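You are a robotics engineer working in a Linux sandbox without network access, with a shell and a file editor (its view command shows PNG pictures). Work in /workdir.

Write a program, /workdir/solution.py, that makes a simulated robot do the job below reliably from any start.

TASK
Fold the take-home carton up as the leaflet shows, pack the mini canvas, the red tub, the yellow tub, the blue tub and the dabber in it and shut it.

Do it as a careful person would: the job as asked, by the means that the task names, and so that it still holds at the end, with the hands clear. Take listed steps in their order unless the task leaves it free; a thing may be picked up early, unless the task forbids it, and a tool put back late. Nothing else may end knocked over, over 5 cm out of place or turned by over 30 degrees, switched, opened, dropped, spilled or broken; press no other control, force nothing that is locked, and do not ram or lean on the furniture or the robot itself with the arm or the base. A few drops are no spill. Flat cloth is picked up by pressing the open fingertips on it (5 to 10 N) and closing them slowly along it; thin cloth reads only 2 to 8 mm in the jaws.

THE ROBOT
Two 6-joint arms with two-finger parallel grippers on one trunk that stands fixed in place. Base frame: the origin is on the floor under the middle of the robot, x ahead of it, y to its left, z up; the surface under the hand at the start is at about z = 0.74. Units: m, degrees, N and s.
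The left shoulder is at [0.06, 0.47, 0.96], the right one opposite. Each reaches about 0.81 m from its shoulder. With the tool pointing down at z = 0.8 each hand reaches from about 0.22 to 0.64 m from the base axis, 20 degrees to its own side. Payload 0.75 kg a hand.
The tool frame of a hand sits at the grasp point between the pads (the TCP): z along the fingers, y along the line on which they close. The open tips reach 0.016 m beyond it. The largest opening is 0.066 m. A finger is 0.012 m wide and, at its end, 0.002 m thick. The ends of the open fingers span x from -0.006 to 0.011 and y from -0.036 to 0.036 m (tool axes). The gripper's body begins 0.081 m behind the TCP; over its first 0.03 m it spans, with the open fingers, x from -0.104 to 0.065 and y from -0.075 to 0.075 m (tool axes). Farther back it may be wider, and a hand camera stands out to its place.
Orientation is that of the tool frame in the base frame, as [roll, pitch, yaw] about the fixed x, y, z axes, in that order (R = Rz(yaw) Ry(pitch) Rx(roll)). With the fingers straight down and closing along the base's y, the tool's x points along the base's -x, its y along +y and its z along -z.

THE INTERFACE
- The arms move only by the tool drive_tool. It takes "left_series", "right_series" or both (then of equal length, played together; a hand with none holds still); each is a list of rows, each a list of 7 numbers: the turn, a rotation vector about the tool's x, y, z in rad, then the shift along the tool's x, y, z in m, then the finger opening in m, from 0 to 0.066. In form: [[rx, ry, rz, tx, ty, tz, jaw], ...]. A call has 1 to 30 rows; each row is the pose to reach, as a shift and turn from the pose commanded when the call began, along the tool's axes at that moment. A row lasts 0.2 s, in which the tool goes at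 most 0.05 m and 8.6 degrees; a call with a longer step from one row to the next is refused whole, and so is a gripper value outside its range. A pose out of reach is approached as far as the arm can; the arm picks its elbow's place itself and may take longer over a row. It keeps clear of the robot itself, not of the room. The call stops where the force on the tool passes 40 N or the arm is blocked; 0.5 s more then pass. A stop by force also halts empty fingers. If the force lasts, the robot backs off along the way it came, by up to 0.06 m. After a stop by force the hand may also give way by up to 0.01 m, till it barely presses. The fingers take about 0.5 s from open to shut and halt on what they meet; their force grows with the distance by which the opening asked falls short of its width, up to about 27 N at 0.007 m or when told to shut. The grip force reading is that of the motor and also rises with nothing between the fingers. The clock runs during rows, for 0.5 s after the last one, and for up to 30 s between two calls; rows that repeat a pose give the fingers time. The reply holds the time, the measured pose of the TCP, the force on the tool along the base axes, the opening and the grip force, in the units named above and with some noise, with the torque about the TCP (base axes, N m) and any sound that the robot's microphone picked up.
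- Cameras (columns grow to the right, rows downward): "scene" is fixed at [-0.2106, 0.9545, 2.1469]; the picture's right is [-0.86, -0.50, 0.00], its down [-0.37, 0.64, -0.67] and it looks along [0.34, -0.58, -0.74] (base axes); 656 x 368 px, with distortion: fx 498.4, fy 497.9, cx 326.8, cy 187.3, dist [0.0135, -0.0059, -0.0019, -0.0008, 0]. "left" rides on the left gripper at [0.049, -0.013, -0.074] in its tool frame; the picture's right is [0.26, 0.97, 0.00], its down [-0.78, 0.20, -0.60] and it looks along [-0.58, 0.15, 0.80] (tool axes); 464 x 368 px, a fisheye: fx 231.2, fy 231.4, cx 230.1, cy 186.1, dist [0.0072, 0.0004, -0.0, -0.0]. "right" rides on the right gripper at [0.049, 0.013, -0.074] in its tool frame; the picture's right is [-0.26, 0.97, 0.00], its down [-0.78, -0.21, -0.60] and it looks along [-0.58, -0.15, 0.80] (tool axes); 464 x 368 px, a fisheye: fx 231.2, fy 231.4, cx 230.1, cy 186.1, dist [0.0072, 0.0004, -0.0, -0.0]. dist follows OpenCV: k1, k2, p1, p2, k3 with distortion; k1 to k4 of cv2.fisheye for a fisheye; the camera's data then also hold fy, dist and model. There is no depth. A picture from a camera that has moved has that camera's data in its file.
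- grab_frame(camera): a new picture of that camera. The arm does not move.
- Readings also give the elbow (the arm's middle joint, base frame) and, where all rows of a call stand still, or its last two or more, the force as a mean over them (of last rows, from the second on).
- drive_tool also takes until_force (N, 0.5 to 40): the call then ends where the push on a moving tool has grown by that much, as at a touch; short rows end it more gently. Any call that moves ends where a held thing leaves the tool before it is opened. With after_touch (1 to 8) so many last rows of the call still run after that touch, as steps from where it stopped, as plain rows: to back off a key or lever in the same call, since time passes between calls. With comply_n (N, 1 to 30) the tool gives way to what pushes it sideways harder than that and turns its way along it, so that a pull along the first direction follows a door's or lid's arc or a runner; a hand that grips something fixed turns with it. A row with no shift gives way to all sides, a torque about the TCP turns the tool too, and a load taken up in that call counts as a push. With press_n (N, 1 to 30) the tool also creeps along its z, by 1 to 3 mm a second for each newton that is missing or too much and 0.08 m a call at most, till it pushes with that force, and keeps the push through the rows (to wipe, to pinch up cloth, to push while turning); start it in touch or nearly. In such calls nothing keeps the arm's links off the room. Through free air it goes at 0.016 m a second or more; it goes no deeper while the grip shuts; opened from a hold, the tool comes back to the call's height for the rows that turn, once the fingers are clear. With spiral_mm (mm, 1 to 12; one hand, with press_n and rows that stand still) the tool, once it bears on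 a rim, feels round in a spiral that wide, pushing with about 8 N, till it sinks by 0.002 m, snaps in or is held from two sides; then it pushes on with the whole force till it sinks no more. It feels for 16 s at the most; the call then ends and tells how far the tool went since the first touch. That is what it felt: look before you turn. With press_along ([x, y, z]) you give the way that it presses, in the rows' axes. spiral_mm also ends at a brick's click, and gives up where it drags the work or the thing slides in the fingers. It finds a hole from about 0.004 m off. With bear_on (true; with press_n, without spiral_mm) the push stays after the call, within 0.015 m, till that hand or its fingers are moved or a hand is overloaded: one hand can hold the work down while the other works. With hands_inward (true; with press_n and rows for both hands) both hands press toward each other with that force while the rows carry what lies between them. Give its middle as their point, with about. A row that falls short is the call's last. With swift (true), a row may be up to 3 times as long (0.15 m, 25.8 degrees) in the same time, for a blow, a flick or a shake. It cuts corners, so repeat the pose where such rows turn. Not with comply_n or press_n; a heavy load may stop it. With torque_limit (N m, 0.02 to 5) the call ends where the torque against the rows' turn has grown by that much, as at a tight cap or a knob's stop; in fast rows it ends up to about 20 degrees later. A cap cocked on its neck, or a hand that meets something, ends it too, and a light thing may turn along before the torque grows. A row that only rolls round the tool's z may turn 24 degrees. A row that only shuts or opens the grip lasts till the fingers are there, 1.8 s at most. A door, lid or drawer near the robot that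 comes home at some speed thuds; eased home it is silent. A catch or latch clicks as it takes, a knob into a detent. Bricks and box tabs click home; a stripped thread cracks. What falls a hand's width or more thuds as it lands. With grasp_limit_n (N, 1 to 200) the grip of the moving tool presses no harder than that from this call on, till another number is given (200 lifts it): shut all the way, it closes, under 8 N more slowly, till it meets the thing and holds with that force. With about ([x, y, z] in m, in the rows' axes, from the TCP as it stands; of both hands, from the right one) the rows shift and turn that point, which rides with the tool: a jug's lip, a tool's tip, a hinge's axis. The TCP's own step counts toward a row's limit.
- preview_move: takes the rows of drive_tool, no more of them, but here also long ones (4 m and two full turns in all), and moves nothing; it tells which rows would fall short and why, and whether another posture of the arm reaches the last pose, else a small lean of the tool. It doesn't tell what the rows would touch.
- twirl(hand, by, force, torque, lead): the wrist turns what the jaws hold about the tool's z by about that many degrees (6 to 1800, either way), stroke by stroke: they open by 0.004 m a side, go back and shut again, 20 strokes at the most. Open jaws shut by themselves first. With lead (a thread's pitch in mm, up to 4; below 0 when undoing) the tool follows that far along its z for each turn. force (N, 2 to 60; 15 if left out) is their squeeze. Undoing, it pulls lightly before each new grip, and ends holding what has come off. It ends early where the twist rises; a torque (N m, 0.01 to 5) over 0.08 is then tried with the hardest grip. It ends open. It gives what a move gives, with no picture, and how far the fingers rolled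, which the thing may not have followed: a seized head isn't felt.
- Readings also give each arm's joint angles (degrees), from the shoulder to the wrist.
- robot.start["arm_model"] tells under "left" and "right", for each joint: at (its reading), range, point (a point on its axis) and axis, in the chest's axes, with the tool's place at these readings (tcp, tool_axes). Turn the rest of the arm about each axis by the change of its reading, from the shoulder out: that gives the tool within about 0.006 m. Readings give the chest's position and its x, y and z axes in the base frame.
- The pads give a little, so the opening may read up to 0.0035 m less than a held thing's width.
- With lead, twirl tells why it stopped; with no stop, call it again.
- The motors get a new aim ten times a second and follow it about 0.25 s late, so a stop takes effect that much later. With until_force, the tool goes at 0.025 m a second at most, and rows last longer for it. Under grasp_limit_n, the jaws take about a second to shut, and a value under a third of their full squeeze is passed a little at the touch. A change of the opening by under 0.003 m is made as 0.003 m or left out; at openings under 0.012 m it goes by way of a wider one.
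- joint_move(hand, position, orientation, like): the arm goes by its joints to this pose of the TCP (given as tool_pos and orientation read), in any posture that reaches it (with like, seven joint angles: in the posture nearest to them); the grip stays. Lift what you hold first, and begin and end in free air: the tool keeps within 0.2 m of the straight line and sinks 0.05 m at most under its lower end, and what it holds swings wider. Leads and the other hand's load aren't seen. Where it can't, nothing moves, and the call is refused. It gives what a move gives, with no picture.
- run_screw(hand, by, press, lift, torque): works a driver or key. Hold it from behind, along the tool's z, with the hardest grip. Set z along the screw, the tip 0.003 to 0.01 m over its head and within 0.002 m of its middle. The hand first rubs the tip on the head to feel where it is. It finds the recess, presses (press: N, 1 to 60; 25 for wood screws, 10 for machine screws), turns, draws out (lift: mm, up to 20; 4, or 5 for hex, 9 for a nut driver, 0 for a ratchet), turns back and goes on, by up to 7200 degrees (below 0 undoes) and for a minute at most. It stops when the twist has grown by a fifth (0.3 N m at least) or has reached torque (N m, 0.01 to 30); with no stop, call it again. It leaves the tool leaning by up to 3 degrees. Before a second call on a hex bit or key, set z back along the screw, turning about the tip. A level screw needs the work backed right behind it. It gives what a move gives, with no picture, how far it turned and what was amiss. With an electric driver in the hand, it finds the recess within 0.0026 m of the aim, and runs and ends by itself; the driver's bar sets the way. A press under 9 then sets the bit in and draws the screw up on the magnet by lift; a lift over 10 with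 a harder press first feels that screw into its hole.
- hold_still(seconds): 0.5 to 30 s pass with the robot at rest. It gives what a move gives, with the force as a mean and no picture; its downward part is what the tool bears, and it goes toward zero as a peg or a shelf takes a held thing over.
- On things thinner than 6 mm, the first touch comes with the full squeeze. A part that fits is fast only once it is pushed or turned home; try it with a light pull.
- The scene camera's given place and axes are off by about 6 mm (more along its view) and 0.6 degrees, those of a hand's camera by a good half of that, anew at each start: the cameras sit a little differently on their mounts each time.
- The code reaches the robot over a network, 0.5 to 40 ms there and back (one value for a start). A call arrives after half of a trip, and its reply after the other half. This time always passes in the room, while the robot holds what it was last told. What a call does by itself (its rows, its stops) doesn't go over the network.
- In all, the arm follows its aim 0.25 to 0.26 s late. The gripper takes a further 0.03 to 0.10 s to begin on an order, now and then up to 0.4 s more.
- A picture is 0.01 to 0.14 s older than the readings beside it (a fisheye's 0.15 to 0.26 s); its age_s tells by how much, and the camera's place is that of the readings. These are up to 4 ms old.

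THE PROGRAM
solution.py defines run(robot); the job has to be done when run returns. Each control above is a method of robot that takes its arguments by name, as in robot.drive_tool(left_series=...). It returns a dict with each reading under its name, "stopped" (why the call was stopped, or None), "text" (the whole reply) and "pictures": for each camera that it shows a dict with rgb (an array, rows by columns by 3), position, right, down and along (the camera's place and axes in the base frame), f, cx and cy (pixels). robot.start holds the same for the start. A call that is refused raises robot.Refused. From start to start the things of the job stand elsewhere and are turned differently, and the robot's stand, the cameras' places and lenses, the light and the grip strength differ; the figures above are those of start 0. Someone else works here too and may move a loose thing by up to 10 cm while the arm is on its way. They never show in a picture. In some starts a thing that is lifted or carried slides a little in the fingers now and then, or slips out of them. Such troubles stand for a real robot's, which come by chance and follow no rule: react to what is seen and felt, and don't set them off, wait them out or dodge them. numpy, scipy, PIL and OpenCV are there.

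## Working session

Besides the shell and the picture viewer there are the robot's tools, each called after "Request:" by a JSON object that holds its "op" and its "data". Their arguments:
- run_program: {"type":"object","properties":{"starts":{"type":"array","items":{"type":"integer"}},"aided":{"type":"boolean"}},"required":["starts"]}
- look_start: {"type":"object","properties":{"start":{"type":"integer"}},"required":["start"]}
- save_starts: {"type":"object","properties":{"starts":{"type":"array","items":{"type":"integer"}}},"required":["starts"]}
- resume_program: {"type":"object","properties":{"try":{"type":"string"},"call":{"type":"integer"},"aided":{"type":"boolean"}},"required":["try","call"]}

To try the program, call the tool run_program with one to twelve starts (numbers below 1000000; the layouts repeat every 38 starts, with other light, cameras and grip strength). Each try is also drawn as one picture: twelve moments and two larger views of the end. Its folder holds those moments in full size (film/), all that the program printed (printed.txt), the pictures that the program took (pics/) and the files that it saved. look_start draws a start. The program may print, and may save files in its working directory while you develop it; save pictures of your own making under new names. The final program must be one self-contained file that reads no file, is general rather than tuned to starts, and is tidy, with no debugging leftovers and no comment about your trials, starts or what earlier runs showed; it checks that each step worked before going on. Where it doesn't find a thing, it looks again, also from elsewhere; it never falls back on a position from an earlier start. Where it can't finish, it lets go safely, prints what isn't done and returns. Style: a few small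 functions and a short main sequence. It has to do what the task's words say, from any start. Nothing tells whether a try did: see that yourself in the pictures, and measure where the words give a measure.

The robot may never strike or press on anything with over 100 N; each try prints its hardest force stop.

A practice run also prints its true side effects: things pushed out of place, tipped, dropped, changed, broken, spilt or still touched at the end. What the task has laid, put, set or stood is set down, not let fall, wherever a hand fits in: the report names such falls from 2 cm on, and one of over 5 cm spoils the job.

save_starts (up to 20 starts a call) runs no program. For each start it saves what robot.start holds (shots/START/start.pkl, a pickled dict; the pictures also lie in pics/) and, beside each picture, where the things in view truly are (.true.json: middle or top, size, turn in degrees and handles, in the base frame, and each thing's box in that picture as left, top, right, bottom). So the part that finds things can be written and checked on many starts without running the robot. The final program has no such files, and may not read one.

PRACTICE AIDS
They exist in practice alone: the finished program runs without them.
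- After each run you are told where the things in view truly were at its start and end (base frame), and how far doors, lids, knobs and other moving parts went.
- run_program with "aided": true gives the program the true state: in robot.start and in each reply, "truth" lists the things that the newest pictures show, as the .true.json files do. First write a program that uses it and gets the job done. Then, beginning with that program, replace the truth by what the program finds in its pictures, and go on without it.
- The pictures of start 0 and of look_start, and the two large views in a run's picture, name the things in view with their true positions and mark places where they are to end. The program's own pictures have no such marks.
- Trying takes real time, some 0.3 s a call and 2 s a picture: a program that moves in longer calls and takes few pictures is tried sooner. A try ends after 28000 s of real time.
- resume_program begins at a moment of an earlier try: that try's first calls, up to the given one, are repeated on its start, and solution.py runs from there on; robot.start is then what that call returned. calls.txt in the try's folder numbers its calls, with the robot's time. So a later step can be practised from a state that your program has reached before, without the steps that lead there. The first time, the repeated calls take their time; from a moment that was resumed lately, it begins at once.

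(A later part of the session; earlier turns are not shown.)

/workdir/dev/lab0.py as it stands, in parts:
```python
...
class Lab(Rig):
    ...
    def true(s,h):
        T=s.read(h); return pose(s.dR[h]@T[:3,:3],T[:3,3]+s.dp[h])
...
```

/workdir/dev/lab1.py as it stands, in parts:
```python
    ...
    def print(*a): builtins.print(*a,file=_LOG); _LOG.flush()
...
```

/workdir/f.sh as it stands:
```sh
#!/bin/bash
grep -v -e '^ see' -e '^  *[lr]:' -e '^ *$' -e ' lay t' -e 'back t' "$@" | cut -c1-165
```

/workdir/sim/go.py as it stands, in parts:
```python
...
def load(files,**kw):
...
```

```bash
cd /workdir && for r in 032_start8 033_start8; do echo == $r; ./f.sh runs/$r/log.txt | grep -v -e stance -e bears | cut -c1-150 | head -120; done | head -150
```

```text
== 032_start8
#18 slid to [0.4 -0.09] t=13.5 | l [119 155 57] e[1 -1 2] F[1 -2 -6] gap 0.0/24 | | [0.404, -0.09, 0.742] 1.0 0
== mark 18 placed
TIP sideR lean 0 F6.5 sh0.7 g4.8 [4: 3.4 g4.9] [20: 17.3 g6.1] [36: 3.6 g0.0] -> 6.8 [0.411, -0.097, 0.742] 2.0
== mark 40 sideR
SCOOP sideR lean 16 F8 g4.7 5.9 7.1 -> 43.0 [0.409, -0.105] -1.0
== mark 55 sideR
#68 over t=68.9 | r [65 -63 26] e[7 -5 5] F[9 1 4] gap 0.0/26 | sideR=136 fearR=-3 bearR=-3 | [0.411, -0.107, 0.741] -1.0 0
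#74 one t=73.3 | r [58 -62 10] e[1 -6 -6] F[8 -3 29] gap 0.0/26 | sideR=161 fearR=-79 bearR=-79 | [0.41, -0.107, 0.741] -1.0 0
#79 two t=77.4 | r [57 -62 11] e[-0 -6 -6] F[9 1 28] gap 0.0/26 | | [0.41, -0.106, 0.741] -2.0 0
#82 two t=78.9 | r [57 -62 11] e[-0 -6 -6] F[9 -2 29] gap 0.0/26 | | [0.41, -0.106, 0.741] -2.0 0
   !! 84 stopped in row 1 (left hand): the force on the tool passed its limit at 40 N ; 
UPSET sideR stopped in row 1 (left hand): the force on the tool passed its limit at 40 N (the readings are from after the stop); the commanded pose is
== mark 87 sideR
DONE sideR 84.2
#95 carried to [0.4 -0.09] t=94.0 | r [84 22 77] e[-0 2 -1] F[2 2 -5] gap 30.0/0 | sideR=94 fearR=-44 bearR=-43 | [0.401, -0.086, 0.742] 0.0 0
== mark 95 placed
#109 rocked t=113.9 | r [92 -53 70] e[-0 -1 -5] F[-0 1 -5] gap 30.2/0 | sideL=12 | [0.398, -0.09, 0.742] 1.0 0
== mark 109 sideL
SCOOP sideL lean 0 F6 g4.4 5.2 12.6 -> 43.9 [0.404, -0.093] 4.0
== mark 124 sideL
#137 over t=146.4 | r [-66 -55 23] e[-7 0 1] F[-13 -6 11] gap 0.0/27 | sideL=139 fearL=-9 | [0.407, -0.098, 0.741] 4.0 0
#140 one t=148.5 | r [-63 -55 18] e[-6 0 1] F[-13 -8 26] gap 0.0/26 | sideL=149 fearL=-33 | [0.408, -0.098, 0.741] 4.0 0
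#144 two t=151.8 | r [-60 -55 12] e[-2 1 -5] F[-10 -4 24] gap 0.0/26 | sideL=160 fearL=-72 | [0.409, -0.097, 0.741] 4.0 0
#146 two t=152.6 | r [-59 -55 12] e[-2 1 -5] F[-16 -7 31] gap 0.0/26 | | [0.409, -0.097, 0.741] 4.0 0
#149 laid t=156.7 | r [-116 -56  65] e[0 -2 -2] F[5 4 -4] gap 0.0/25 | sideL=94 fearL=-39 | [0.412, -0.099, 0.741] 4.0 0
== mark 150 sideL
DONE sideL 158.7
#167 eared t=177.9 | r [83 -112  64] e[-2 -1 1] F[8 4 -4] gap 51.2/0 | sideR=88 fearR=79 | [0.414, -0.103, 0.741] 2.0 0
== mark 168 fearR
DONE fearR 179.9
#182 eared t=198.0 | r [-99 -105  70] e[-1 1 1] F[5 2 -6] gap 51.7/0 | sideL=83 fearL=85 bearL=-37 | [0.415, -0.102, 0.741] 4.0 0
== mark 183 fearL
DONE fearL 199.9
#196 eared t=216.3 | l [83 111 65] e[-3 3 -2] F[7 -5 -5] gap 52.0/0 | bearR=78 | [0.414, -0.101, 0.741] 4.0 0
== mark 197 bearR
DONE bearR 218.1
#211 eared t=235.6 | l [-96 111 71] e[-1 2 0] F[5 -8 -3] gap 51.5/0 | bearL=82 | [0.415, -0.102, 0.741] 3.0 0
== mark 212 bearL
DONE bearL 237.6
#225 rocked t=254.1 | l [-102  44  75] e[3 3 -3] F[5 -8 -4] gap 30.5/0 | front=10 sideL=81 | [0.418, -0.102, 0.742] 3.0 0
== mark 225 lip
DONE lip 254.1
#235 over t=264.6 | r [-3 -187  38] e[2 -13 -6] F[7 -4 -5] gap 0.0/23 | hold 22 | front=21 top=6 inner=5 | [0.419, -0.103, 0.741] 3.0 0
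#237 over t=265.8 | r [-8 -119  75] e[-3 7 -1] F[-6 -3 2] gap 0.0/24 | hold 25 | front=66 top=19 inner=9 fearR=86 | [0.419, -0.103, 0.741] 3.0 0
#239 over t=266.8 | r [-10 -105  55] e[-5 9 -3] F[-5 -2 6] gap 44.0/1 | hold 24 | front=90 fearL=91 fearR=90 | [0.419, -0.103, 0.741] 3.0 0
#241 over t=268.3 | r [-4 -93 58] e[1 -2 -3] F[-1 -6 4] gap 43.2/0 | hold 24 | front=92 top=24 inner=12 fearL=100 fearR=106 | [0.419, -0.103, 0.741] 3
#243 over t=270.0 | r [-3 -87 56] e[2 -4 2] F[-0 -3 -1] gap 44.0/1 | hold 24 | top=38 inner=16 fearL=103 fearR=110 | [0.419, -0.103, 0.741] 3.0 0
#245 over t=271.3 | r [-3 -86 50] e[2 0 1] F[-2 -0 2] gap 32.0/5 | hold 25 | front=87 top=69 sideL=85 fearL=94 fearR=93 | [0.419, -0.103, 0.741] 3.0 0
#247 over t=273.2 | r [-7 -83 33] e[-2 -1 -4] F[-6 -4 8] gap 31.5/1 | hold 24 | top=98 inner=30 sideL=90 fearL=90 fearR=90 | [0.419, -0.104, 0.741] 3.
#249 over t=274.7 | r [-7 -83  8] e[-2 -1 -6] F[-8 -5 6] gap 29.3/2 | hold 24 | front=89 inner=58 | [0.419, -0.104, 0.741] 3.0 0
#251 over t=275.7 | r [-6 -82  7] e[-1 -1 3] F[-7 -5 7] gap 29.7/4 | hold 24 | | [0.419, -0.104, 0.741] 3.0 0
#253 pinch t=277.0 | r [-7 -84  5] e[-1 5 1] F[4 4 -0] gap 25.5/9 | hold 24 | inner=62 | [0.42, -0.104, 0.741] 3.0 0
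#255 jaw 12.9 t=278.0 | r [-6 -87  5] e[0 -1 1] F[-9 -7 8] gap 20.0/27 | hold 21 | top=82 inner=84 | [0.42, -0.104, 0.741] 3.0 0
#257 jaw 9.8 t=278.9 | r [-5 -89  5] e[0 -1 1] F[6 3 3] gap 14.5/19 | hold 23 | top=72 inner=101 | [0.42, -0.104, 0.741] 3.0 0
#259 jaw 6.7 t=279.9 | r [-5 -93  4] e[1 -1 1] F[7 5 3] gap 8.3/24 | hold 23 | inner=109 | [0.42, -0.103, 0.741] 3.0 0
#261 jaw 8.7 t=281.4 | r [-5 -92  4] e[1 -0 1] F[2 2 0] gap 8.5/14 | hold 24 | top=79 inner=101 | [0.42, -0.104, 0.741] 3.0 0
#263 jaw 5.5 t=282.4 | r [-5 -92  4] e[1 -0 1] F[6 3 -0] gap 8.5/23 | hold 22 | | [0.42, -0.104, 0.741] 3.0 0
   !! 264 heard: click, click
#265 jaw 8.7 t=284.1 | r [-5 -92  4] e[1 -0 1] F[4 2 0] gap 9.5/2 | hold 24 | top=81 inner=99 | [0.42, -0.104, 0.741] 3.0 0
#267 up t=286.1 | r [-6 -94 84] e[-0 -2 -0] F[1 -0 -5] gap 39.8/0 | hold 24 | | [0.42, -0.104, 0.741] 3.0 0
#272 touch t=288.7 | r [-6 -88 54] e[-1 4 0] F[-3 -2 10] gap 0.0/26 | hold 23 | inner=98 | [0.42, -0.104, 0.741] 3.0 0
#275 pressed t=290.2 | r [-6 -88 49] e[-1 5 -3] F[3 2 29] gap 0.0/26 | top=95 inner=84 | [0.42, -0.104, 0.741] 3.0 0
#278 rolled t=291.4 | r [-3 -96 87] e[-1 1 -3] F[0 1 -4] gap 0.0/26 | | [0.42, -0.104, 0.741] 3.0 0
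== mark 279 front
DONE front 293.4
#287 carried to [0.385 -0.17 ] t=303.5 | r [-91 16 81] e[2 1 2] F[-0 0 -6] gap 30.0/0 | sideR=90 | [0.386, -0.172, 0.742] -1.0 0
== mark 287 placed
TIP wingL lean 0 F4.5 sh0.7 g3.5 [4: 2.1 g3.0] [20: 14.9 g3.3] [36: 29.4 g4.1] -> 7.0 [0.399, -0.162, 0.742] 3.0
== mark 310 wingL
SCOOP wingL lean 8 F8 g5.3 3.9 6.9 -> 44.7 [0.397, -0.159] 2.0
== mark 324 wingL
#337 laid t=356.8 | l [-103 265  68] e[1 -1 3] F[5 -6 -3] gap 0.0/25 | wingL=88 | [0.397, -0.159, 0.742] 2.0 0
== mark 338 wingL
DONE wingL 358.6
#354 rocked t=377.0 | l [-89 268 79] e[1 0 3] F[-0 2 -6] gap 30.2/0 | wingL=86 wingR=11 | [0.402, -0.154, 0.742] 2.0 0
== mark 354 wingR
SCOOP wingR lean -8 F7 g3.8 4.9 11.4 -> 40.0 [0.415, -0.144] 7.0
== mark 370 wingR
#378 carried to [0.385 -0.17 ] t=405.8 | r [96 25 78] e[-3 3 1] F[0 1 -5] gap 30.2/0 | wingR=39 | [0.378, -0.166, 0.742] -1.0 0
== mark 378 placed
#393 laid t=423.4 | l [104 265 58] e[-3 0 -4] F[-10  7  1] gap 0.0/11 | wingR=90 | [0.379, -0.165, 0.742] -1.0 0
== mark 394 wingR
DONE wingR 425.4
#408 rocked t=444.7 | r [-87 211 70] e[3 -5 -6] F[1 0 -4] gap 30.5/0 | flap=9 | [0.379, -0.167, 0.742] -1.0 0
== mark 408 flap
SCOOP flap lean 16 F7 g3.8 4.0 9.1 -> 50.9 [0.38, -0.164] -1.0
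== mark 424 flap
#440 laid t=482.1 | l [5 346 66] e[-1 -1 2] F[5 -6 -3] gap 0.0/0 | flap=91 | [0.382, -0.161, 0.742] -1.0 0
== mark 441 flap
DONE flap 484.1
#449 carried to [0.385 -0.08 ] t=494.8 | r [-94 17 79] e[-1 1 1] F[1 1 -4] gap 30.0/0 | | [0.385, -0.082, 0.742] 0.0 0
== mark 449 placed
#459 grip t=508.5 | l [-88 247 25] e[0 1 -0] F[-4 4 3] gap 2.2/11 | hold 18 | | [0.388, -0.078, 0.741] 0.0 0
#461 lid t=511.8 | l [-91 217 89] e[-2 -2 4] F[6 -10 -4] gap 2.5/9 | hold 18 | top=88 inner=91 lid=20 wingL=84 | [0.388, -0.076, 0.741] 0.0 0
#463 t=513.3 | l [-94 200 135] e[-1 1 5] F[-0 1 -4] gap 30.5/0 | hold 18 | | [0.388, -0.076, 0.741] 0.0 0
#464 lifted t=513.3 | l [-93 199 134] e[-1 1 5] F[-0 1 -4] gap 30.5/0 | | [0.388, -0.076, 0.741] 0.0 0
#470 raise t=520.6 | l [-5 134 195] e[-1 3 -4] F[-6 6 -0] gap 0.0/26 | hold 16 | lid=76 | [0.39, -0.078, 0.741] -1.0 0
#472 raise t=522.8 | l [19 138 30] e[25 21 -1] F[-6 21 10] gap 0.0/26 | hold 20 | back=20 lid=88 bearR=89 | [0.391, -0.08, 0.741] -2.0 0
#474 raise t=523.9 | l [30 136 36] e[36 33 1] F[-7 26 9] gap 0.0/26 | hold 23 | | [0.392, -0.083, 0.741] -2.0 0
#476 t=526.7 | l [-19 317 204] e[-4 3 2] F[-1 0 -4] gap 0.0/25 | hold 22 | | [0.392, -0.084, 0.741] -2.0 0
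#477 raised t=526.7 | l [-19 317 204] e[-4 3 2] F[-1 0 -4] gap 0.0/25 | | [0.392, -0.084, 0.741] -2.0 0
== mark 478 back
#489 grip t=540.8 | l [-103 228  58] e[-2 -1 -2] F[-1 2 3] gap 2.7/11 | hold 25 | lid=20 wingL=53 | [0.395, -0.08, 0.741] -1.0 0
#491 lid t=544.5 | l [-105 189 110] e[0 -1 -0] F[4 -12 -9] gap 3.5/9 | hold 24 | top=87 inner=92 lid=27 wingL=57 | [0.396, -0.079, 0.741] -2.0 0
#493 t=546.1 | l [-135 162 137] e[0 3 1] F[-2 9 -0] gap 30.5/0 | hold 23 | wingL=69 | [0.396, -0.079, 0.741] -2.0 0
#494 lifted t=546.1 | l [-136 161 134] e[0 3 1] F[-2 9 -0] gap 30.5/0 | | [0.396, -0.079, 0.741] -2.0 0
#500 raise t=553.8 | l [-0 129 196] e[-0 0 -4] F[-7 5 -1] gap 0.0/25 | hold 24 | lid=80 | [0.396, -0.079, 0.741] -2.0 0
#502 raise t=555.8 | l [20 123 38] e[19 10 7] F[-7 17 12] gap 0.0/25 | hold 21 | lid=118 bearR=163 | [0.396, -0.079, 0.741] -2.0 0
#504 raise t=556.7 | l [20 122 38] e[24 22 2] F[-10 26 12] gap 0.0/25 | hold 27 | | [0.399, -0.082, 0.741] -3.0 0
#506 t=559.7 | l [-15 313 205] e[-6 4 2] F[1 -1 -5] gap 0.0/26 | hold 26 | | [0.399, -0.082, 0.741] -3.0 0
#507 raised t=559.7 | l [-15 313 205] e[-6 4 2] F[1 -1 -5] gap 0.0/26 | | [0.399, -0.082, 0.741] -3.0 0
== mark 508 back
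Traceback (most recent call last):
  File "solution.py", line 504, in run
    try: main(g)
         ~~~~^^^
  File "solution.py", line 959, in main
    do('back', lambda: A('back') > 30, lambda k: raise_back(g, lift_lid(g)), SHUT, 2)
    ~~^^^^^^^^^^^^^^^^^^^^^^^^^^^^^^^^^^^^^^^^^^^^^^^^^^^^^^^^^^^^^^^^^^^^^^^^^^^^^^^
  File "solution.py", line 939, in do
== 033_start8
#459 bearR t=508.4 | l [76 67 25] e[-3 -0 0] F[-10 11  2] gap 35.2/0 | hold 30 | bearR=134 | [0.39, -0.083, 0.741] 1.0 0
#461 pinch t=510.0 | l [89 58 23] e[-3 0 -1] F[0 -1 1] gap 7.5/24 | hold 25 | bearR=172 | [0.389, -0.083, 0.741] 1.0 0
#464 eared t=511.6 | l [83 111 65] e[-1 1 1] F[7 -7 -4] gap 51.0/0 | | [0.389, -0.083, 0.741] 1.0 0
== mark 465 bearR
#475 bearL t=523.2 | l [-81 67 18] e[-5 -4 -1] F[-3 10 2] gap 38.0/0 | hold 29 | bearL=142 | [0.381, -0.1, 0.741] 2.0 0
#477 pinch t=524.2 | l [-85 59 22] e[5 2 -1] F[-2 9 3] gap 18.7/0 | hold 29 | bearL=164 | [0.381, -0.1, 0.741] 2.0 0
#479 pinch t=525.2 | l [-87 59 22] e[2 1 -1] F[-1 7 3] gap 12.0/14 | hold 29 | bearL=172 | [0.381, -0.101, 0.741] 2.0 0
#482 eared t=526.7 | l [-83 115 59] e[-0 4 1] F[3 -8 -4] gap 51.0/0 | | [0.381, -0.101, 0.741] 2.0 0
== mark 483 bearL
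#493 grip t=539.2 | l [-88 188 20] e[0 3 -3] F[2 -2 2] gap 2.2/11 | hold 25 | | [0.384, -0.098, 0.741] 2.0 0
#495 lid t=542.4 | l [-89 166 61] e[-1 -3 4] F[6 -11 -5] gap 2.5/12 | hold 25 | wingL=85 | [0.384, -0.098, 0.741] 2.0 0
#497 t=544.0 | l [-95 149 107] e[-2 1 4] F[0 1 -5] gap 30.5/0 | hold 25 | | [0.384, -0.098, 0.741] 2.0 0
#498 lifted t=544.0 | l [-96 148 107] e[-2 1 4] F[0 1 -5] gap 30.5/0 | | [0.384, -0.098, 0.741] 2.0 0
#504 raise t=551.7 | l [-12 196 187] e[-3 7 -2] F[-8 6 -1] gap 0.0/26 | hold 25 | lid=11 | [0.387, -0.099, 0.741] 0.0 0
#506 raise t=553.9 | l [-4 111 69] e[3 -0 -2] F[1 0 3] gap 0.0/26 | hold 24 | back=77 lid=5 | [0.387, -0.099, 0.741] 0.0 0
#508 raise t=555.2 | l [-4 96 48] e[2 -2 13] F[-8 19 15] gap 0.0/26 | hold 22 | back=91 lid=-0 bearL=101 bearR=101 | [0.387, -0.099, 0.741] 0.0 0
#510 t=558.6 | l [-18 331 205] e[-3 4 3] F[1 1 -5] gap 0.0/25 | hold 23 | bearL=91 | [0.387, -0.099, 0.741] 0.0 0
#511 raised t=558.6 | l [-18 331 205] e[-3 4 3] F[1 1 -5] gap 0.0/25 | | [0.387, -0.099, 0.741] 0.0 0
== mark 512 back
== mark 512 end
```

```bash
cd /workdir && for r in 034_start8 035_start8 036_start8 037_start8; do echo == $r; ./f.sh runs/$r/log.txt | grep -v -e bears | cut -c1-160 | head -60; done; ls runs/034_start8 runs/034_start8/film
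```

```text
== 034_start8
 stance sideR right along -55.98 lean 0 tilt 0 side -1 score 14.8 comfort 21 room 32
 stance sideR left along 93.3 lean -42 tilt -15 side 1 score -4.9 comfort 5 room 2 [43, 43, 43, 44, 45, 48] [4, 3, 2, 8, 13, 23] [43, 39, 31, 18, 13, 13] [-33, 
 stance sideR right along -55.98 lean 0 tilt 0 side 1 score 13.4 comfort 22 room 34
 stance sideR left along 93.3 lean -30 tilt 0 side 1 score 2.1 comfort 10 room 26
 stance sideR right along -55.98 lean 0 tilt 0 side 1 score 13.4 comfort 22 room 34
#459 bearR t=507.4 | l [75 67 25] e[-3 -1 0] F[-10 10  3] gap 35.2/0 | hold 30 | bearR=134 | [0.39, -0.083, 0.741] 1.0 0
#461 pinch t=508.6 | l [87 59 23] e[-3 1 -2] F[-6 5 3] gap 11.0/0 | hold 25 | bearR=171 | [0.389, -0.083, 0.741] 1.0 0
#463 pinch t=509.6 | l [88 59 23] e[-2 1 -2] F[-9 8 3] gap 7.0/23 | hold 25 | | [0.389, -0.083, 0.741] 1.0 0
#466 eared t=511.1 | l [79 112 63] e[-4 3 -3] F[1 0 -4] gap 52.0/0 | | [0.389, -0.083, 0.741] 1.0 0
== mark 467 bearR
 stance sideL right along -55.98 lean 0 tilt 0 side -1 score 14.7 comfort 17 room 34
 stance sideL left along 93.3 lean 18 tilt -15 side -1 score 5.2 comfort 9 room 16
 stance sideL right along -74.64 lean -15 tilt 0 side -1 score 12.6 comfort 14 room 34
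#476 bearL t=522.0 | l [-80 69 19] e[-4 -2 -0] F[-2 10 2] gap 38.0/0 | hold 27 | bearL=140 | [0.382, -0.101, 0.741] 2.0 0
#478 pinch t=523.0 | l [-87 61 21] e[3 3 -2] F[-3 10 2] gap 18.5/0 | hold 27 | bearL=167 | [0.382, -0.101, 0.741] 2.0 0
#480 pinch t=524.0 | l [-88 60 21] e[2 3 -2] F[-1 6 4] gap 12.0/13 | hold 28 | bearL=172 | [0.382, -0.101, 0.742] 2.0 0
#483 eared t=525.6 | l [-82 115 59] e[0 4 1] F[4 -9 -4] gap 51.0/0 | | [0.382, -0.101, 0.741] 2.0 0
== mark 484 bearL
 stance sideL right along -30 lean -30 tilt 0 side -1 score 7.2 comfort 19 room 17
 stance wingL left along 190 lean 15 tilt 0 side -1 score 12.9 comfort 15 room 38
 stance sideL right along -30 lean -30 tilt 0 side -1 score 7.2 comfort 19 room 17
#493 grip t=537.0 | l [-89 188 20] e[-1 3 -2] F[-1 1 4] gap 2.0/19 | hold 25 | wingL=84 | [0.385, -0.097, 0.741] 2.0 0
#495 lid t=540.2 | l [-90 166 61] e[-1 -2 4] F[5 -11 -4] gap 2.5/10 | hold 24 | back=26 lid=4 | [0.386, -0.097, 0.741] 2.0 0
#497 t=542.0 | l [-99 148 105] e[-5 0 3] F[-0 1 -3] gap 30.5/0 | hold 24 | back=10 lid=-2 | [0.386, -0.097, 0.741] 2.0 0
#498 lifted t=542.0 | l [-98 148 105] e[-5 0 3] F[-0 1 -3] gap 30.5/0 | | [0.386, -0.097, 0.741] 2.0 0
 stance back left along 0 lean 0 tilt 0 side 1 score 11.2 comfort 23 room 24
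#504 raise t=549.1 | l [-9 194 187] e[-3 3 -2] F[-8 5 -1] gap 0.0/26 | hold 22 | lid=11 | [0.389, -0.099, 0.741] 1.0 0
#506 raise t=551.3 | l [-2 112 69] e[3 -0 -2] F[1 0 3] gap 0.0/26 | hold 21 | back=77 lid=5 | [0.389, -0.098, 0.741] 1.0 0
#508 raise t=552.5 | l [-5 97 48] e[1 -3 12] F[-12 19 17] gap 0.0/26 | hold 19 | back=91 lid=0 bearL=106 bearR=106 | [0.389, -0.099, 0.741] 0.0 0
#510 t=556.1 | l [-19 331 207] e[-5 2 4] F[0 0 -6] gap 0.0/26 | hold 23 | bearL=92 bearR=91 | [0.389, -0.099, 0.741] 0.0 0
#511 raised t=556.1 | l [-19 331 207] e[-5 2 4] F[0 0 -6] gap 0.0/26 | | [0.389, -0.099, 0.741] 0.0 0
== mark 512 back
 stance front right along 0 lean 0 tilt 0 side -1 score 13.7 comfort 24 room 55
 stance back left along 0 lean 0 tilt 0 side 1 score 12.4 comfort 22 room 26
#524 shut t=569.4 | l [-3 250 145] e[-3 1 0] F[-2 0 -6] gap 0.0/26 | hold 4 | back=46 | [0.389, -0.096, 0.741] 1.0 0
#526 shut t=571.3 | l [-3 135 195] e[-0 0 -3] F[-7 6 1] gap 0.0/25 | hold 5 | back=76 lid=5 | [0.39, -0.096, 0.742] 0.0 0
#528 shut t=573.1 | l [-3 85 130] e[-1 -1 -2] F[-7 8 2] gap 0.0/26 | hold 9 | back=90 lid=8 | [0.39, -0.096, 0.742] 0.0 0
#530 shut t=574.4 | l [4 49 111] e[3 3 -3] F[-5 9 2] gap 0.0/26 | hold 8 | lid=38 | [0.388, -0.096, 0.741] 1.0 0
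#532 shut t=575.9 | l [4 29 87] e[4 3 -1] F[-6 8 3] gap 0.0/26 | hold 7 | lid=62 wingL=88 | [0.389, -0.096, 0.741] 1.0 0
#534 shut t=577.0 | l [3 25 74] e[3 3 -2] F[-6 8 3] gap 0.0/26 | hold 7 | lid=72 | [0.389, -0.096, 0.741] 1.0 0
#536 lower t=578.3 | l [3 23 69] e[3 2 -3] F[-7 10 4] gap 0.0/26 | hold 6 | lid=76 | [0.389, -0.096, 0.741] 1.0 0
== mark 536 over
#538 tuck t=580.2 | r [-2 -86 70] e[-0 0 -1] F[-5 -4 3] gap 0.0/8 | hold 10 | flap=102 | [0.389, -0.096, 0.741] 1.0 0
#540 tuck t=581.5 | r [-2 -86 61] e[-0 1 -2] F[-3 -2 4] gap 0.0/9 | hold 14 | lid=80 flap=107 | [0.389, -0.096, 0.741] 1.0 0
#542 tuck t=582.7 | r [-4 -110  69] e[-2 -1 0] F[6 2 -6] gap 0.0/9 | hold 11 | flap=95 | [0.389, -0.096, 0.741] 1.0 0
#544 press t=584.4 | r [0 -80 94] e[-1 -2 -3] F[-6 -4 1] gap 0.0/9 | hold 12 | lid=92 flap=91 | [0.387, -0.095, 0.741] 1.0 0
#546 press t=585.4 | r [-3 -79 46] e[-3 -2 -6] F[1 -1 6] gap 0.0/9 | hold 11 | | [0.387, -0.096, 0.741] 1.0 0
#548 press t=586.3 | r [-2 -79 45] e[-3 -1 -6] F[-2 -2 15] gap 0.0/8 | hold 10 | | [0.387, -0.096, 0.741] 1.0 0
#550 press t=587.1 | r [-2 -78 45] e[-3 -1 -6] F[-1 -2 22] gap 0.0/9 | hold 10 | | [0.387, -0.096, 0.741] 1.0 0
== mark 550 pressed
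#552 left off t=589.0 | l [2 155 128] e[0 -2 5] F[7 -6 -2] gap 0.0/25 | | [0.387, -0.096, 0.741] 1.0 0
#554 right off t=590.7 | r [-1 -128 114] e[-2 0 2] F[6 3 -4] gap 0.0/9 | back=51 lid=55 bearL=88 bearR=89 | [0.385, -0.098, 0.741] 1.0 0
== mark 554 shut
#559 end t=595.6 | l [-55 430 176] e[-4 1 3] F[5 -3 -0] gap 0.0/26 | | [0.385, -0.098, 0.741] 1.0 0
== mark 559 end
== 035_start8
 stance wingL right along 160 lean -30 tilt 0 side -1 score 8.9 comfort 12 room 26
 stance wingL left along 270 lean 8 tilt 0 side 1 score 9.7 comfort 17 room 29
 stance wingL right along 160 lean -30 tilt 0 side -1 score 8.9 comfort 12 room 26
over 172.0
rest 93.4
later 93.3
over 172.0
held 5 172.0
rest 102.4
later 102.4
over 172.0
held 25 172.0
rest 103.6
later 103.6
== mark 484 end
== 036_start8
Traceback (most recent call last):
  File "solution.py", line 504, in run
    try: main(g)
         ~~~~^^^
  File "solution.py", line 515, in main
    g.swing(PARK); show('park')
            ^^^^
NameError: name 'PARK' is not defined
== mark 0 end
== 037_start8
park left t 1.4 read [0.3306 0.3306 0.933 ] cmd [0.329  0.3317 0.933 ] dturn [ 0.  -0.4 -0. ] q [-27.2  -5.1 121.   -0.2  63.6 -26.5]
park right t 1.4 read [ 0.3274 -0.3268  0.9327] cmd [ 0.329  -0.3317  0.933 ] dturn [-0.2 -0.5  0.1] q [ 27.9  -5.2 121.3   0.4  63.4  27.3]
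None | clock: 1.4 / left_tool_pos: [0.3306, 0.3306, 0.933] / left_orientation: [-179.6, 0.4, 179.5] / left_wrist_force: [6.3, -3.8, -0.6] / left_ft_torque: [0.0
   !! 2 left hand out of reach: row 7 (row 7: the arm is stretched; short by 0.021 m and 0.0 degrees)
near left t 3.7 read [0.4883 0.1153 0.9942] cmd [0.4985 0.0987 0.9961] dturn [0.1 0.  0.3] q [-39.6  52.9  17.5  -0.1 110.1 -39.9]
near right t 3.7 read [ 0.3266 -0.3272  0.9317] cmd [ 0.329  -0.3317  0.933 ] dturn [-0.2 -0.4 -0.1] q [ 27.9  -5.4 121.6   0.4  63.1  27.1]
None | clock: 3.7 / left_tool_pos: [0.4883, 0.1153, 0.9942] / left_orientation: [179.7, -0.4, -179.7] / left_wrist_force: [-5.1, 5.7, -1.1] / left_ft_torque: [-
far left t 4.4 read [0.4882 0.1153 0.9942] cmd [0.4985 0.0987 0.9961] dturn [0.1 0.  0.3] q [-39.6  52.9  17.5  -0.1 110.2 -39.9]
far right t 4.4 read [ 0.3247 -0.3286  0.933 ] cmd [ 0.329  -0.3317  0.933 ] dturn [-0.  -0.9 -0.2] q [ 27.9  -5.5 121.5   0.5  64.   27. ]
None | clock: 4.4 / left_tool_pos: [0.4882, 0.1153, 0.9942] / left_orientation: [179.7, -0.4, -179.7] / left_wrist_force: [-5.9, 5.9, -1.3] / left_ft_torque: [-
same left t 5.2 read [0.4882 0.1153 0.9941] cmd [0.4985 0.0987 0.9961] dturn [0.1 0.  0.3] q [-39.6  52.9  17.4  -0.1 110.2 -39.9]
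same right t 5.2 read [ 0.3247 -0.3286  0.9332] cmd [ 0.329  -0.3317  0.933 ] dturn [-0.  -0.9 -0.2] q [ 27.8  -5.5 121.5   0.5  64.   26.9]
None | clock: 5.2 / left_tool_pos: [0.4882, 0.1153, 0.9941] / left_orientation: [179.7, -0.4, -179.7] / left_wrist_force: [-5.6, 5.3, -1.1] / left_mean force: [
back left t 6.6 read [0.3967 0.1999 0.9865] cmd [0.4985 0.0987 0.9961] dturn [-0.2 -0.5  0.1] q [-38.7  15.8  83.1  -0.1  82.2 -39.1]
back right t 6.6 read [ 0.3252 -0.3286  0.934 ] cmd [ 0.329  -0.3317  0.933 ] dturn [-0.  -0.8 -0.1] q [ 27.8  -5.6 121.5   0.5  64.   26.9]
None | clock: 6.6 / left_tool_pos: [0.3967, 0.1999, 0.9865] / left_orientation: [179.4, -0.9, -179.5] / left_wrist_force: [6.5, -6.7, 1.4] / left_ft_torque: [-0
joint left t 8.1 read [0.3283 0.329  0.9244] cmd [0.4985 0.0987 0.9961] dturn [-0.2 -0.6  0.5] q [-27.7  -3.4 121.   -0.   63.7 -27.7]
joint right t 8.1 read [ 0.3253 -0.3286  0.9344] cmd [ 0.329  -0.3317  0.933 ] dturn [-0.1 -0.8 -0.1] q [ 27.8  -5.7 121.4   0.5  64.   26.9]
None | clock: 8.1 / left_tool_pos: [0.3283, 0.329, 0.9244] / left_orientation: [179.4, -1.0, -179.9] / left_wrist_force: [5.4, -4.0, 0.7] / left_ft_torque: [0.0
joint left t 8.9 read [0.3283 0.3295 0.9236] cmd [0.4985 0.0987 0.9961] dturn [-0.2 -0.6  0.5] q [-27.7  -3.5 121.2  -0.   63.4 -27.7]
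joint right t 8.9 read [ 0.3265 -0.3297  0.9275] cmd [ 0.329  -0.3317  0.933 ] dturn [ 0.7 -1.3 -0.2] q [ 27.8  -4.4 121.5   0.1  63.6  27. ]
None | clock: 8.9 / left_tool_pos: [0.3283, 0.3295, 0.9236] / left_orientation: [179.4, -1.0, -179.9] / left_wrist_force: [6.3, -4.2, -1.6] / left_ft_torque: [0
up left t 9.6 read [0.3231 0.332  0.9389] cmd [0.4985 0.0987 0.9961] dturn [-0.5 -1.2  0.5] q [-27.7  -5.4 120.2  -0.   67.1 -27.7]
up right t 9.6 read [ 0.3247 -0.3309  0.9389] cmd [ 0.329  -0.3317  0.933 ] dturn [ 1.2 -2.4 -0.2] q [ 27.7  -5.  119.8   0.   67.1  27. ]
None | clock: 9.6 / left_tool_pos: [0.3231, 0.332, 0.9389] / left_orientation: [179.1, -1.6, -179.9] / left_wrist_force: [-0.3, -0.1, -4.7] / left_ft_torque: [-
down left t 10.4 read [0.3288 0.3308 0.9285] cmd [0.4985 0.0987 0.9961] dturn [0.2 0.2 0.5] q [-27.4  -4.5 121.3  -0.   63.5 -27.5]
down right t 10.4 read [ 0.3286 -0.3293  0.93  ] cmd [ 0.329  -0.3317  0.933 ] dturn [ 0.6 -1.1 -0.1] q [ 27.7  -4.4 120.9   0.   63.9  27. ]
None | clock: 10.4 / left_tool_pos: [0.3288, 0.3308, 0.9285] / left_orientation: [179.8, -0.2, -179.9] / left_wrist_force: [0.6, -2.3, 3.0] / left_ft_torque: [0
   !! 10 stopped in row 1 (left hand): the force on the tool changed by as much as was asked; the commanded pose now lies on the row's line, as far along as th
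touch left t 11.3 read [0.3274 0.3314 0.9285] cmd [0.4985 0.0987 0.9961] dturn [-0.  -0.3  0.5] q [-27.4  -4.4 121.3  -0.   63.9 -27.4]
touch right t 11.3 read [ 0.329  -0.3289  0.9295] cmd [ 0.329  -0.3317  0.933 ] dturn [ 0.5 -1.1 -0.1] q [ 27.7  -4.3 121.    0.   63.7  27. ]
stopped in row 1 (left hand): the force on the tool changed by as much as was asked; the commanded pose now lies on the row's line, as far along as the tool got
== mark 10 end
runs/034_start8:
calls.txt
film
film.png
log.pkl
log.txt
pics
printed.txt
solution.py
states.pkl

runs/034_start8/film:
00_495s.png
01_495s.png
02_522s.png
03_522s.png
04_551s.png
05_551s.png
06_580s.png
07_580s.png
08_596s.png
09_596s.png
10_596s.png
11_596s.png
```

```bash
cd /workdir && python3 - <<'E'
import json,glob,numpy as np,cv2
ims=[]
for n in range(20):
    T={}
    for f in glob.glob(f'shots/{n}/pics/*.true.json'):
        d=json.load(open(f)); d=d if isinstance(d,list) else d.get('things',d)
        for t in d: T[t['name']]=t
    if n==0: print({k:{a:b for a,b in v.items() if a!='box'} for k,v in T.items() if 'carton ' not in k})
    out=f'{n:2}'
    for k,sy in (('mini canvas',-.47),('dabber',-.47),('red tub',.47),('yellow tub',.47),('blue tub',.47)):
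        if k in T:
            c=np.array(T[k]['centre'][:2]); d=c-[.06,sy]; out+=f" | {k[:3]} {c} d{np.linalg.norm(d):.2f}"+(f" rel{(T[k]['yaw']-np.degrees(np.arctan2(d[1],d[0]))+90)%180-90:.0f}" if sy<0 else '')
    print(out,[ (k,v['centre']) for k,v in T.items() if not any(w in k for w in('carton','tub','canvas','dabber'))])
    if n in (0,3,7,12,14,16): ims.append(cv2.imread(glob.glob(f'shots/{n}/pics/*scene.png')[0]))
cv2.imwrite('scratch/a.png',np.vstack([np.hstack(ims[i:i+2]) for i in (0,2,4)]))
E
```

```text
{'take-home carton': {'name': 'take-home carton', 'centre': [0.484, -0.184, 0.741], 'size': [0.183, 0.193, 0.003], 'yaw': 19.0, 'tilt': 0, 'foot_top_z': [0.74, 0.743]}, 'mini canvas': {'name': 'mini canvas', 'centre': [0.512, -0.541, 0.754], 'size': [0.07, 0.05, 0.016], 'yaw': -134.0, 'tilt': 0, 'foot_top_z': [0.746, 0.762]}, 'red tub': {'name': 'red tub', 'centre': [0.449, 0.401, 0.756], 'size': [0.036, 0.036, 0.02], 'yaw': -155.0, 'tilt': 0, 'foot_top_z': [0.746, 0.766]}, 'yellow tub': {'name': 'yellow tub', 'centre': [0.479, 0.336, 0.756], 'size': [0.036, 0.036, 0.02], 'yaw': -115.0, 'tilt': 0, 'foot_top_z': [0.746, 0.766]}, 'blue tub': {'name': 'blue tub', 'centre': [0.51, 0.27, 0.756], 'size': [0.036, 0.036, 0.02], 'yaw': -75.0, 'tilt': 0, 'foot_top_z': [0.746, 0.766]}, 'dabber': {'name': 'dabber', 'centre': [0.433, -0.458, 0.754], 'size': [0.09, 0.017, 0.017], 'yaw': -44.0, 'tilt': 0, 'foot_top_z': [0.746, 0.763]}}
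 0 | min [ 0.512 -0.541] d0.46 rel55 | dab [ 0.433 -0.458] d0.37 rel-46 | red [0.449 0.401] d0.40 | yel [0.479 0.336] d0.44 | blu [0.51 0.27] d0.49 []
 1 | min [ 0.466 -0.38 ] d0.42 rel64 | dab [ 0.576 -0.412] d0.52 rel-20 | red [0.318 0.373] d0.28 | yel [0.381 0.409] d0.33 | blu [0.443 0.444] d0.38 []
 2 | min [ 0.51  -0.366] d0.46 rel57 | dab [ 0.617 -0.409] d0.56 rel-26 | red [0.523 0.503] d0.46 | yel [0.481 0.445] d0.42 | blu [0.438 0.387] d0.39 []
 3 | min [ 0.686 -0.398] d0.63 rel-33 | dab [ 0.632 -0.499] d0.57 rel67 | red [0.441 0.325] d0.41 | yel [0.511 0.338] d0.47 | blu [0.582 0.352] d0.54 []
 4 | min [ 0.539 -0.444] d0.48 rel78 | dab [ 0.426 -0.421] d0.37 rel-17 | red [0.461 0.34 ] d0.42 | yel [0.403 0.383] d0.35 | blu [0.345 0.425] d0.29 []
 5 | min [ 0.42  -0.383] d0.37 rel-12 | dab [ 0.42  -0.498] d0.36 rel-84 | red [0.386 0.467] d0.33 | yel [0.381 0.395] d0.33 | blu [0.377 0.324] d0.35 []
 6 | min [ 0.516 -0.457] d0.46 rel-7 | dab [ 0.531 -0.343] d0.49 rel70 | red [0.5   0.515] d0.44 | yel [0.483 0.445] d0.42 | blu [0.467 0.375] d0.42 []
 7 | min [ 0.42  -0.318] d0.39 rel37 | dab [ 0.518 -0.379] d0.47 rel-41 | red [0.566 0.543] d0.51 | yel [0.508 0.499] d0.45 | blu [0.451 0.455] d0.39 []
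 8 | min [ 0.491 -0.358] d0.45 rel79 | dab [ 0.606 -0.355] d0.56 rel-8 | red [0.341 0.435] d0.28 | yel [0.408 0.411] d0.35 | blu [0.476 0.386] d0.42 []
 9 | min [ 0.543 -0.386] d0.49 rel81 | dab [ 0.427 -0.383] d0.38 rel-12 | red [0.356 0.432] d0.30 | yel [0.428 0.434] d0.37 | blu [0.5   0.437] d0.44 []
10 | min [ 0.592 -0.386] d0.54 rel-72 | dab [ 0.488 -0.434] d0.43 rel22 | red [0.482 0.366] d0.43 | yel [0.553 0.362] d0.50 | blu [0.625 0.357] d0.58 []
11 | min [ 0.353 -0.409] d0.30 rel45 | dab [ 0.446 -0.477] d0.39 rel-32 | red [0.39  0.338] d0.36 | yel [0.461 0.328] d0.43 | blu [0.533 0.318] d0.50 []
12 | min [ 0.394 -0.395] d0.34 rel-4 | dab [ 0.407 -0.509] d0.35 rel-75 | red [0.346 0.372] d0.30 | yel [0.415 0.352] d0.37 | blu [0.484 0.333] d0.45 []
13 | min [ 0.462 -0.443] d0.40 rel59 | dab [ 0.362 -0.386] d0.31 rel-43 | red [0.326 0.466] d0.27 | yel [0.335 0.395] d0.29 | blu [0.344 0.323] d0.32 []
14 | min [ 0.345 -0.439] d0.29 rel-85 | dab [ 0.459 -0.423] d0.40 rel4 | red [0.287 0.366] d0.25 | yel [0.359 0.374] d0.31 | blu [0.43  0.381] d0.38 []
15 | min [ 0.511 -0.337] d0.47 rel-86 | dab [ 0.401 -0.372] d0.35 rel4 | red [0.462 0.522] d0.41 | yel [0.444 0.453] d0.38 | blu [0.426 0.383] d0.38 []
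16 | min [ 0.442 -0.446] d0.38 rel65 | dab [ 0.548 -0.492] d0.49 rel-18 | red [0.41  0.275] d0.40 | yel [0.482 0.277] d0.46 | blu [0.554 0.279] d0.53 []
17 | min [ 0.581 -0.421] d0.52 rel54 | dab [ 0.485 -0.358] d0.44 rel-46 | red [0.502 0.498] d0.44 | yel [0.448 0.45 ] d0.39 | blu [0.395 0.402] d0.34 []
18 | min [ 0.502 -0.435] d0.44 rel51 | dab [ 0.41  -0.366] d0.37 rel-51 | red [0.416 0.445] d0.36 | yel [0.483 0.418] d0.43 | blu [0.549 0.391] d0.50 []
19 | min [ 0.614 -0.393] d0.56 rel-82 | dab [ 0.502 -0.42 ] d0.44 rel10 | red [0.341 0.364] d0.30 | yel [0.406 0.395] d0.35 | blu [0.471 0.427] d0.41 []
```

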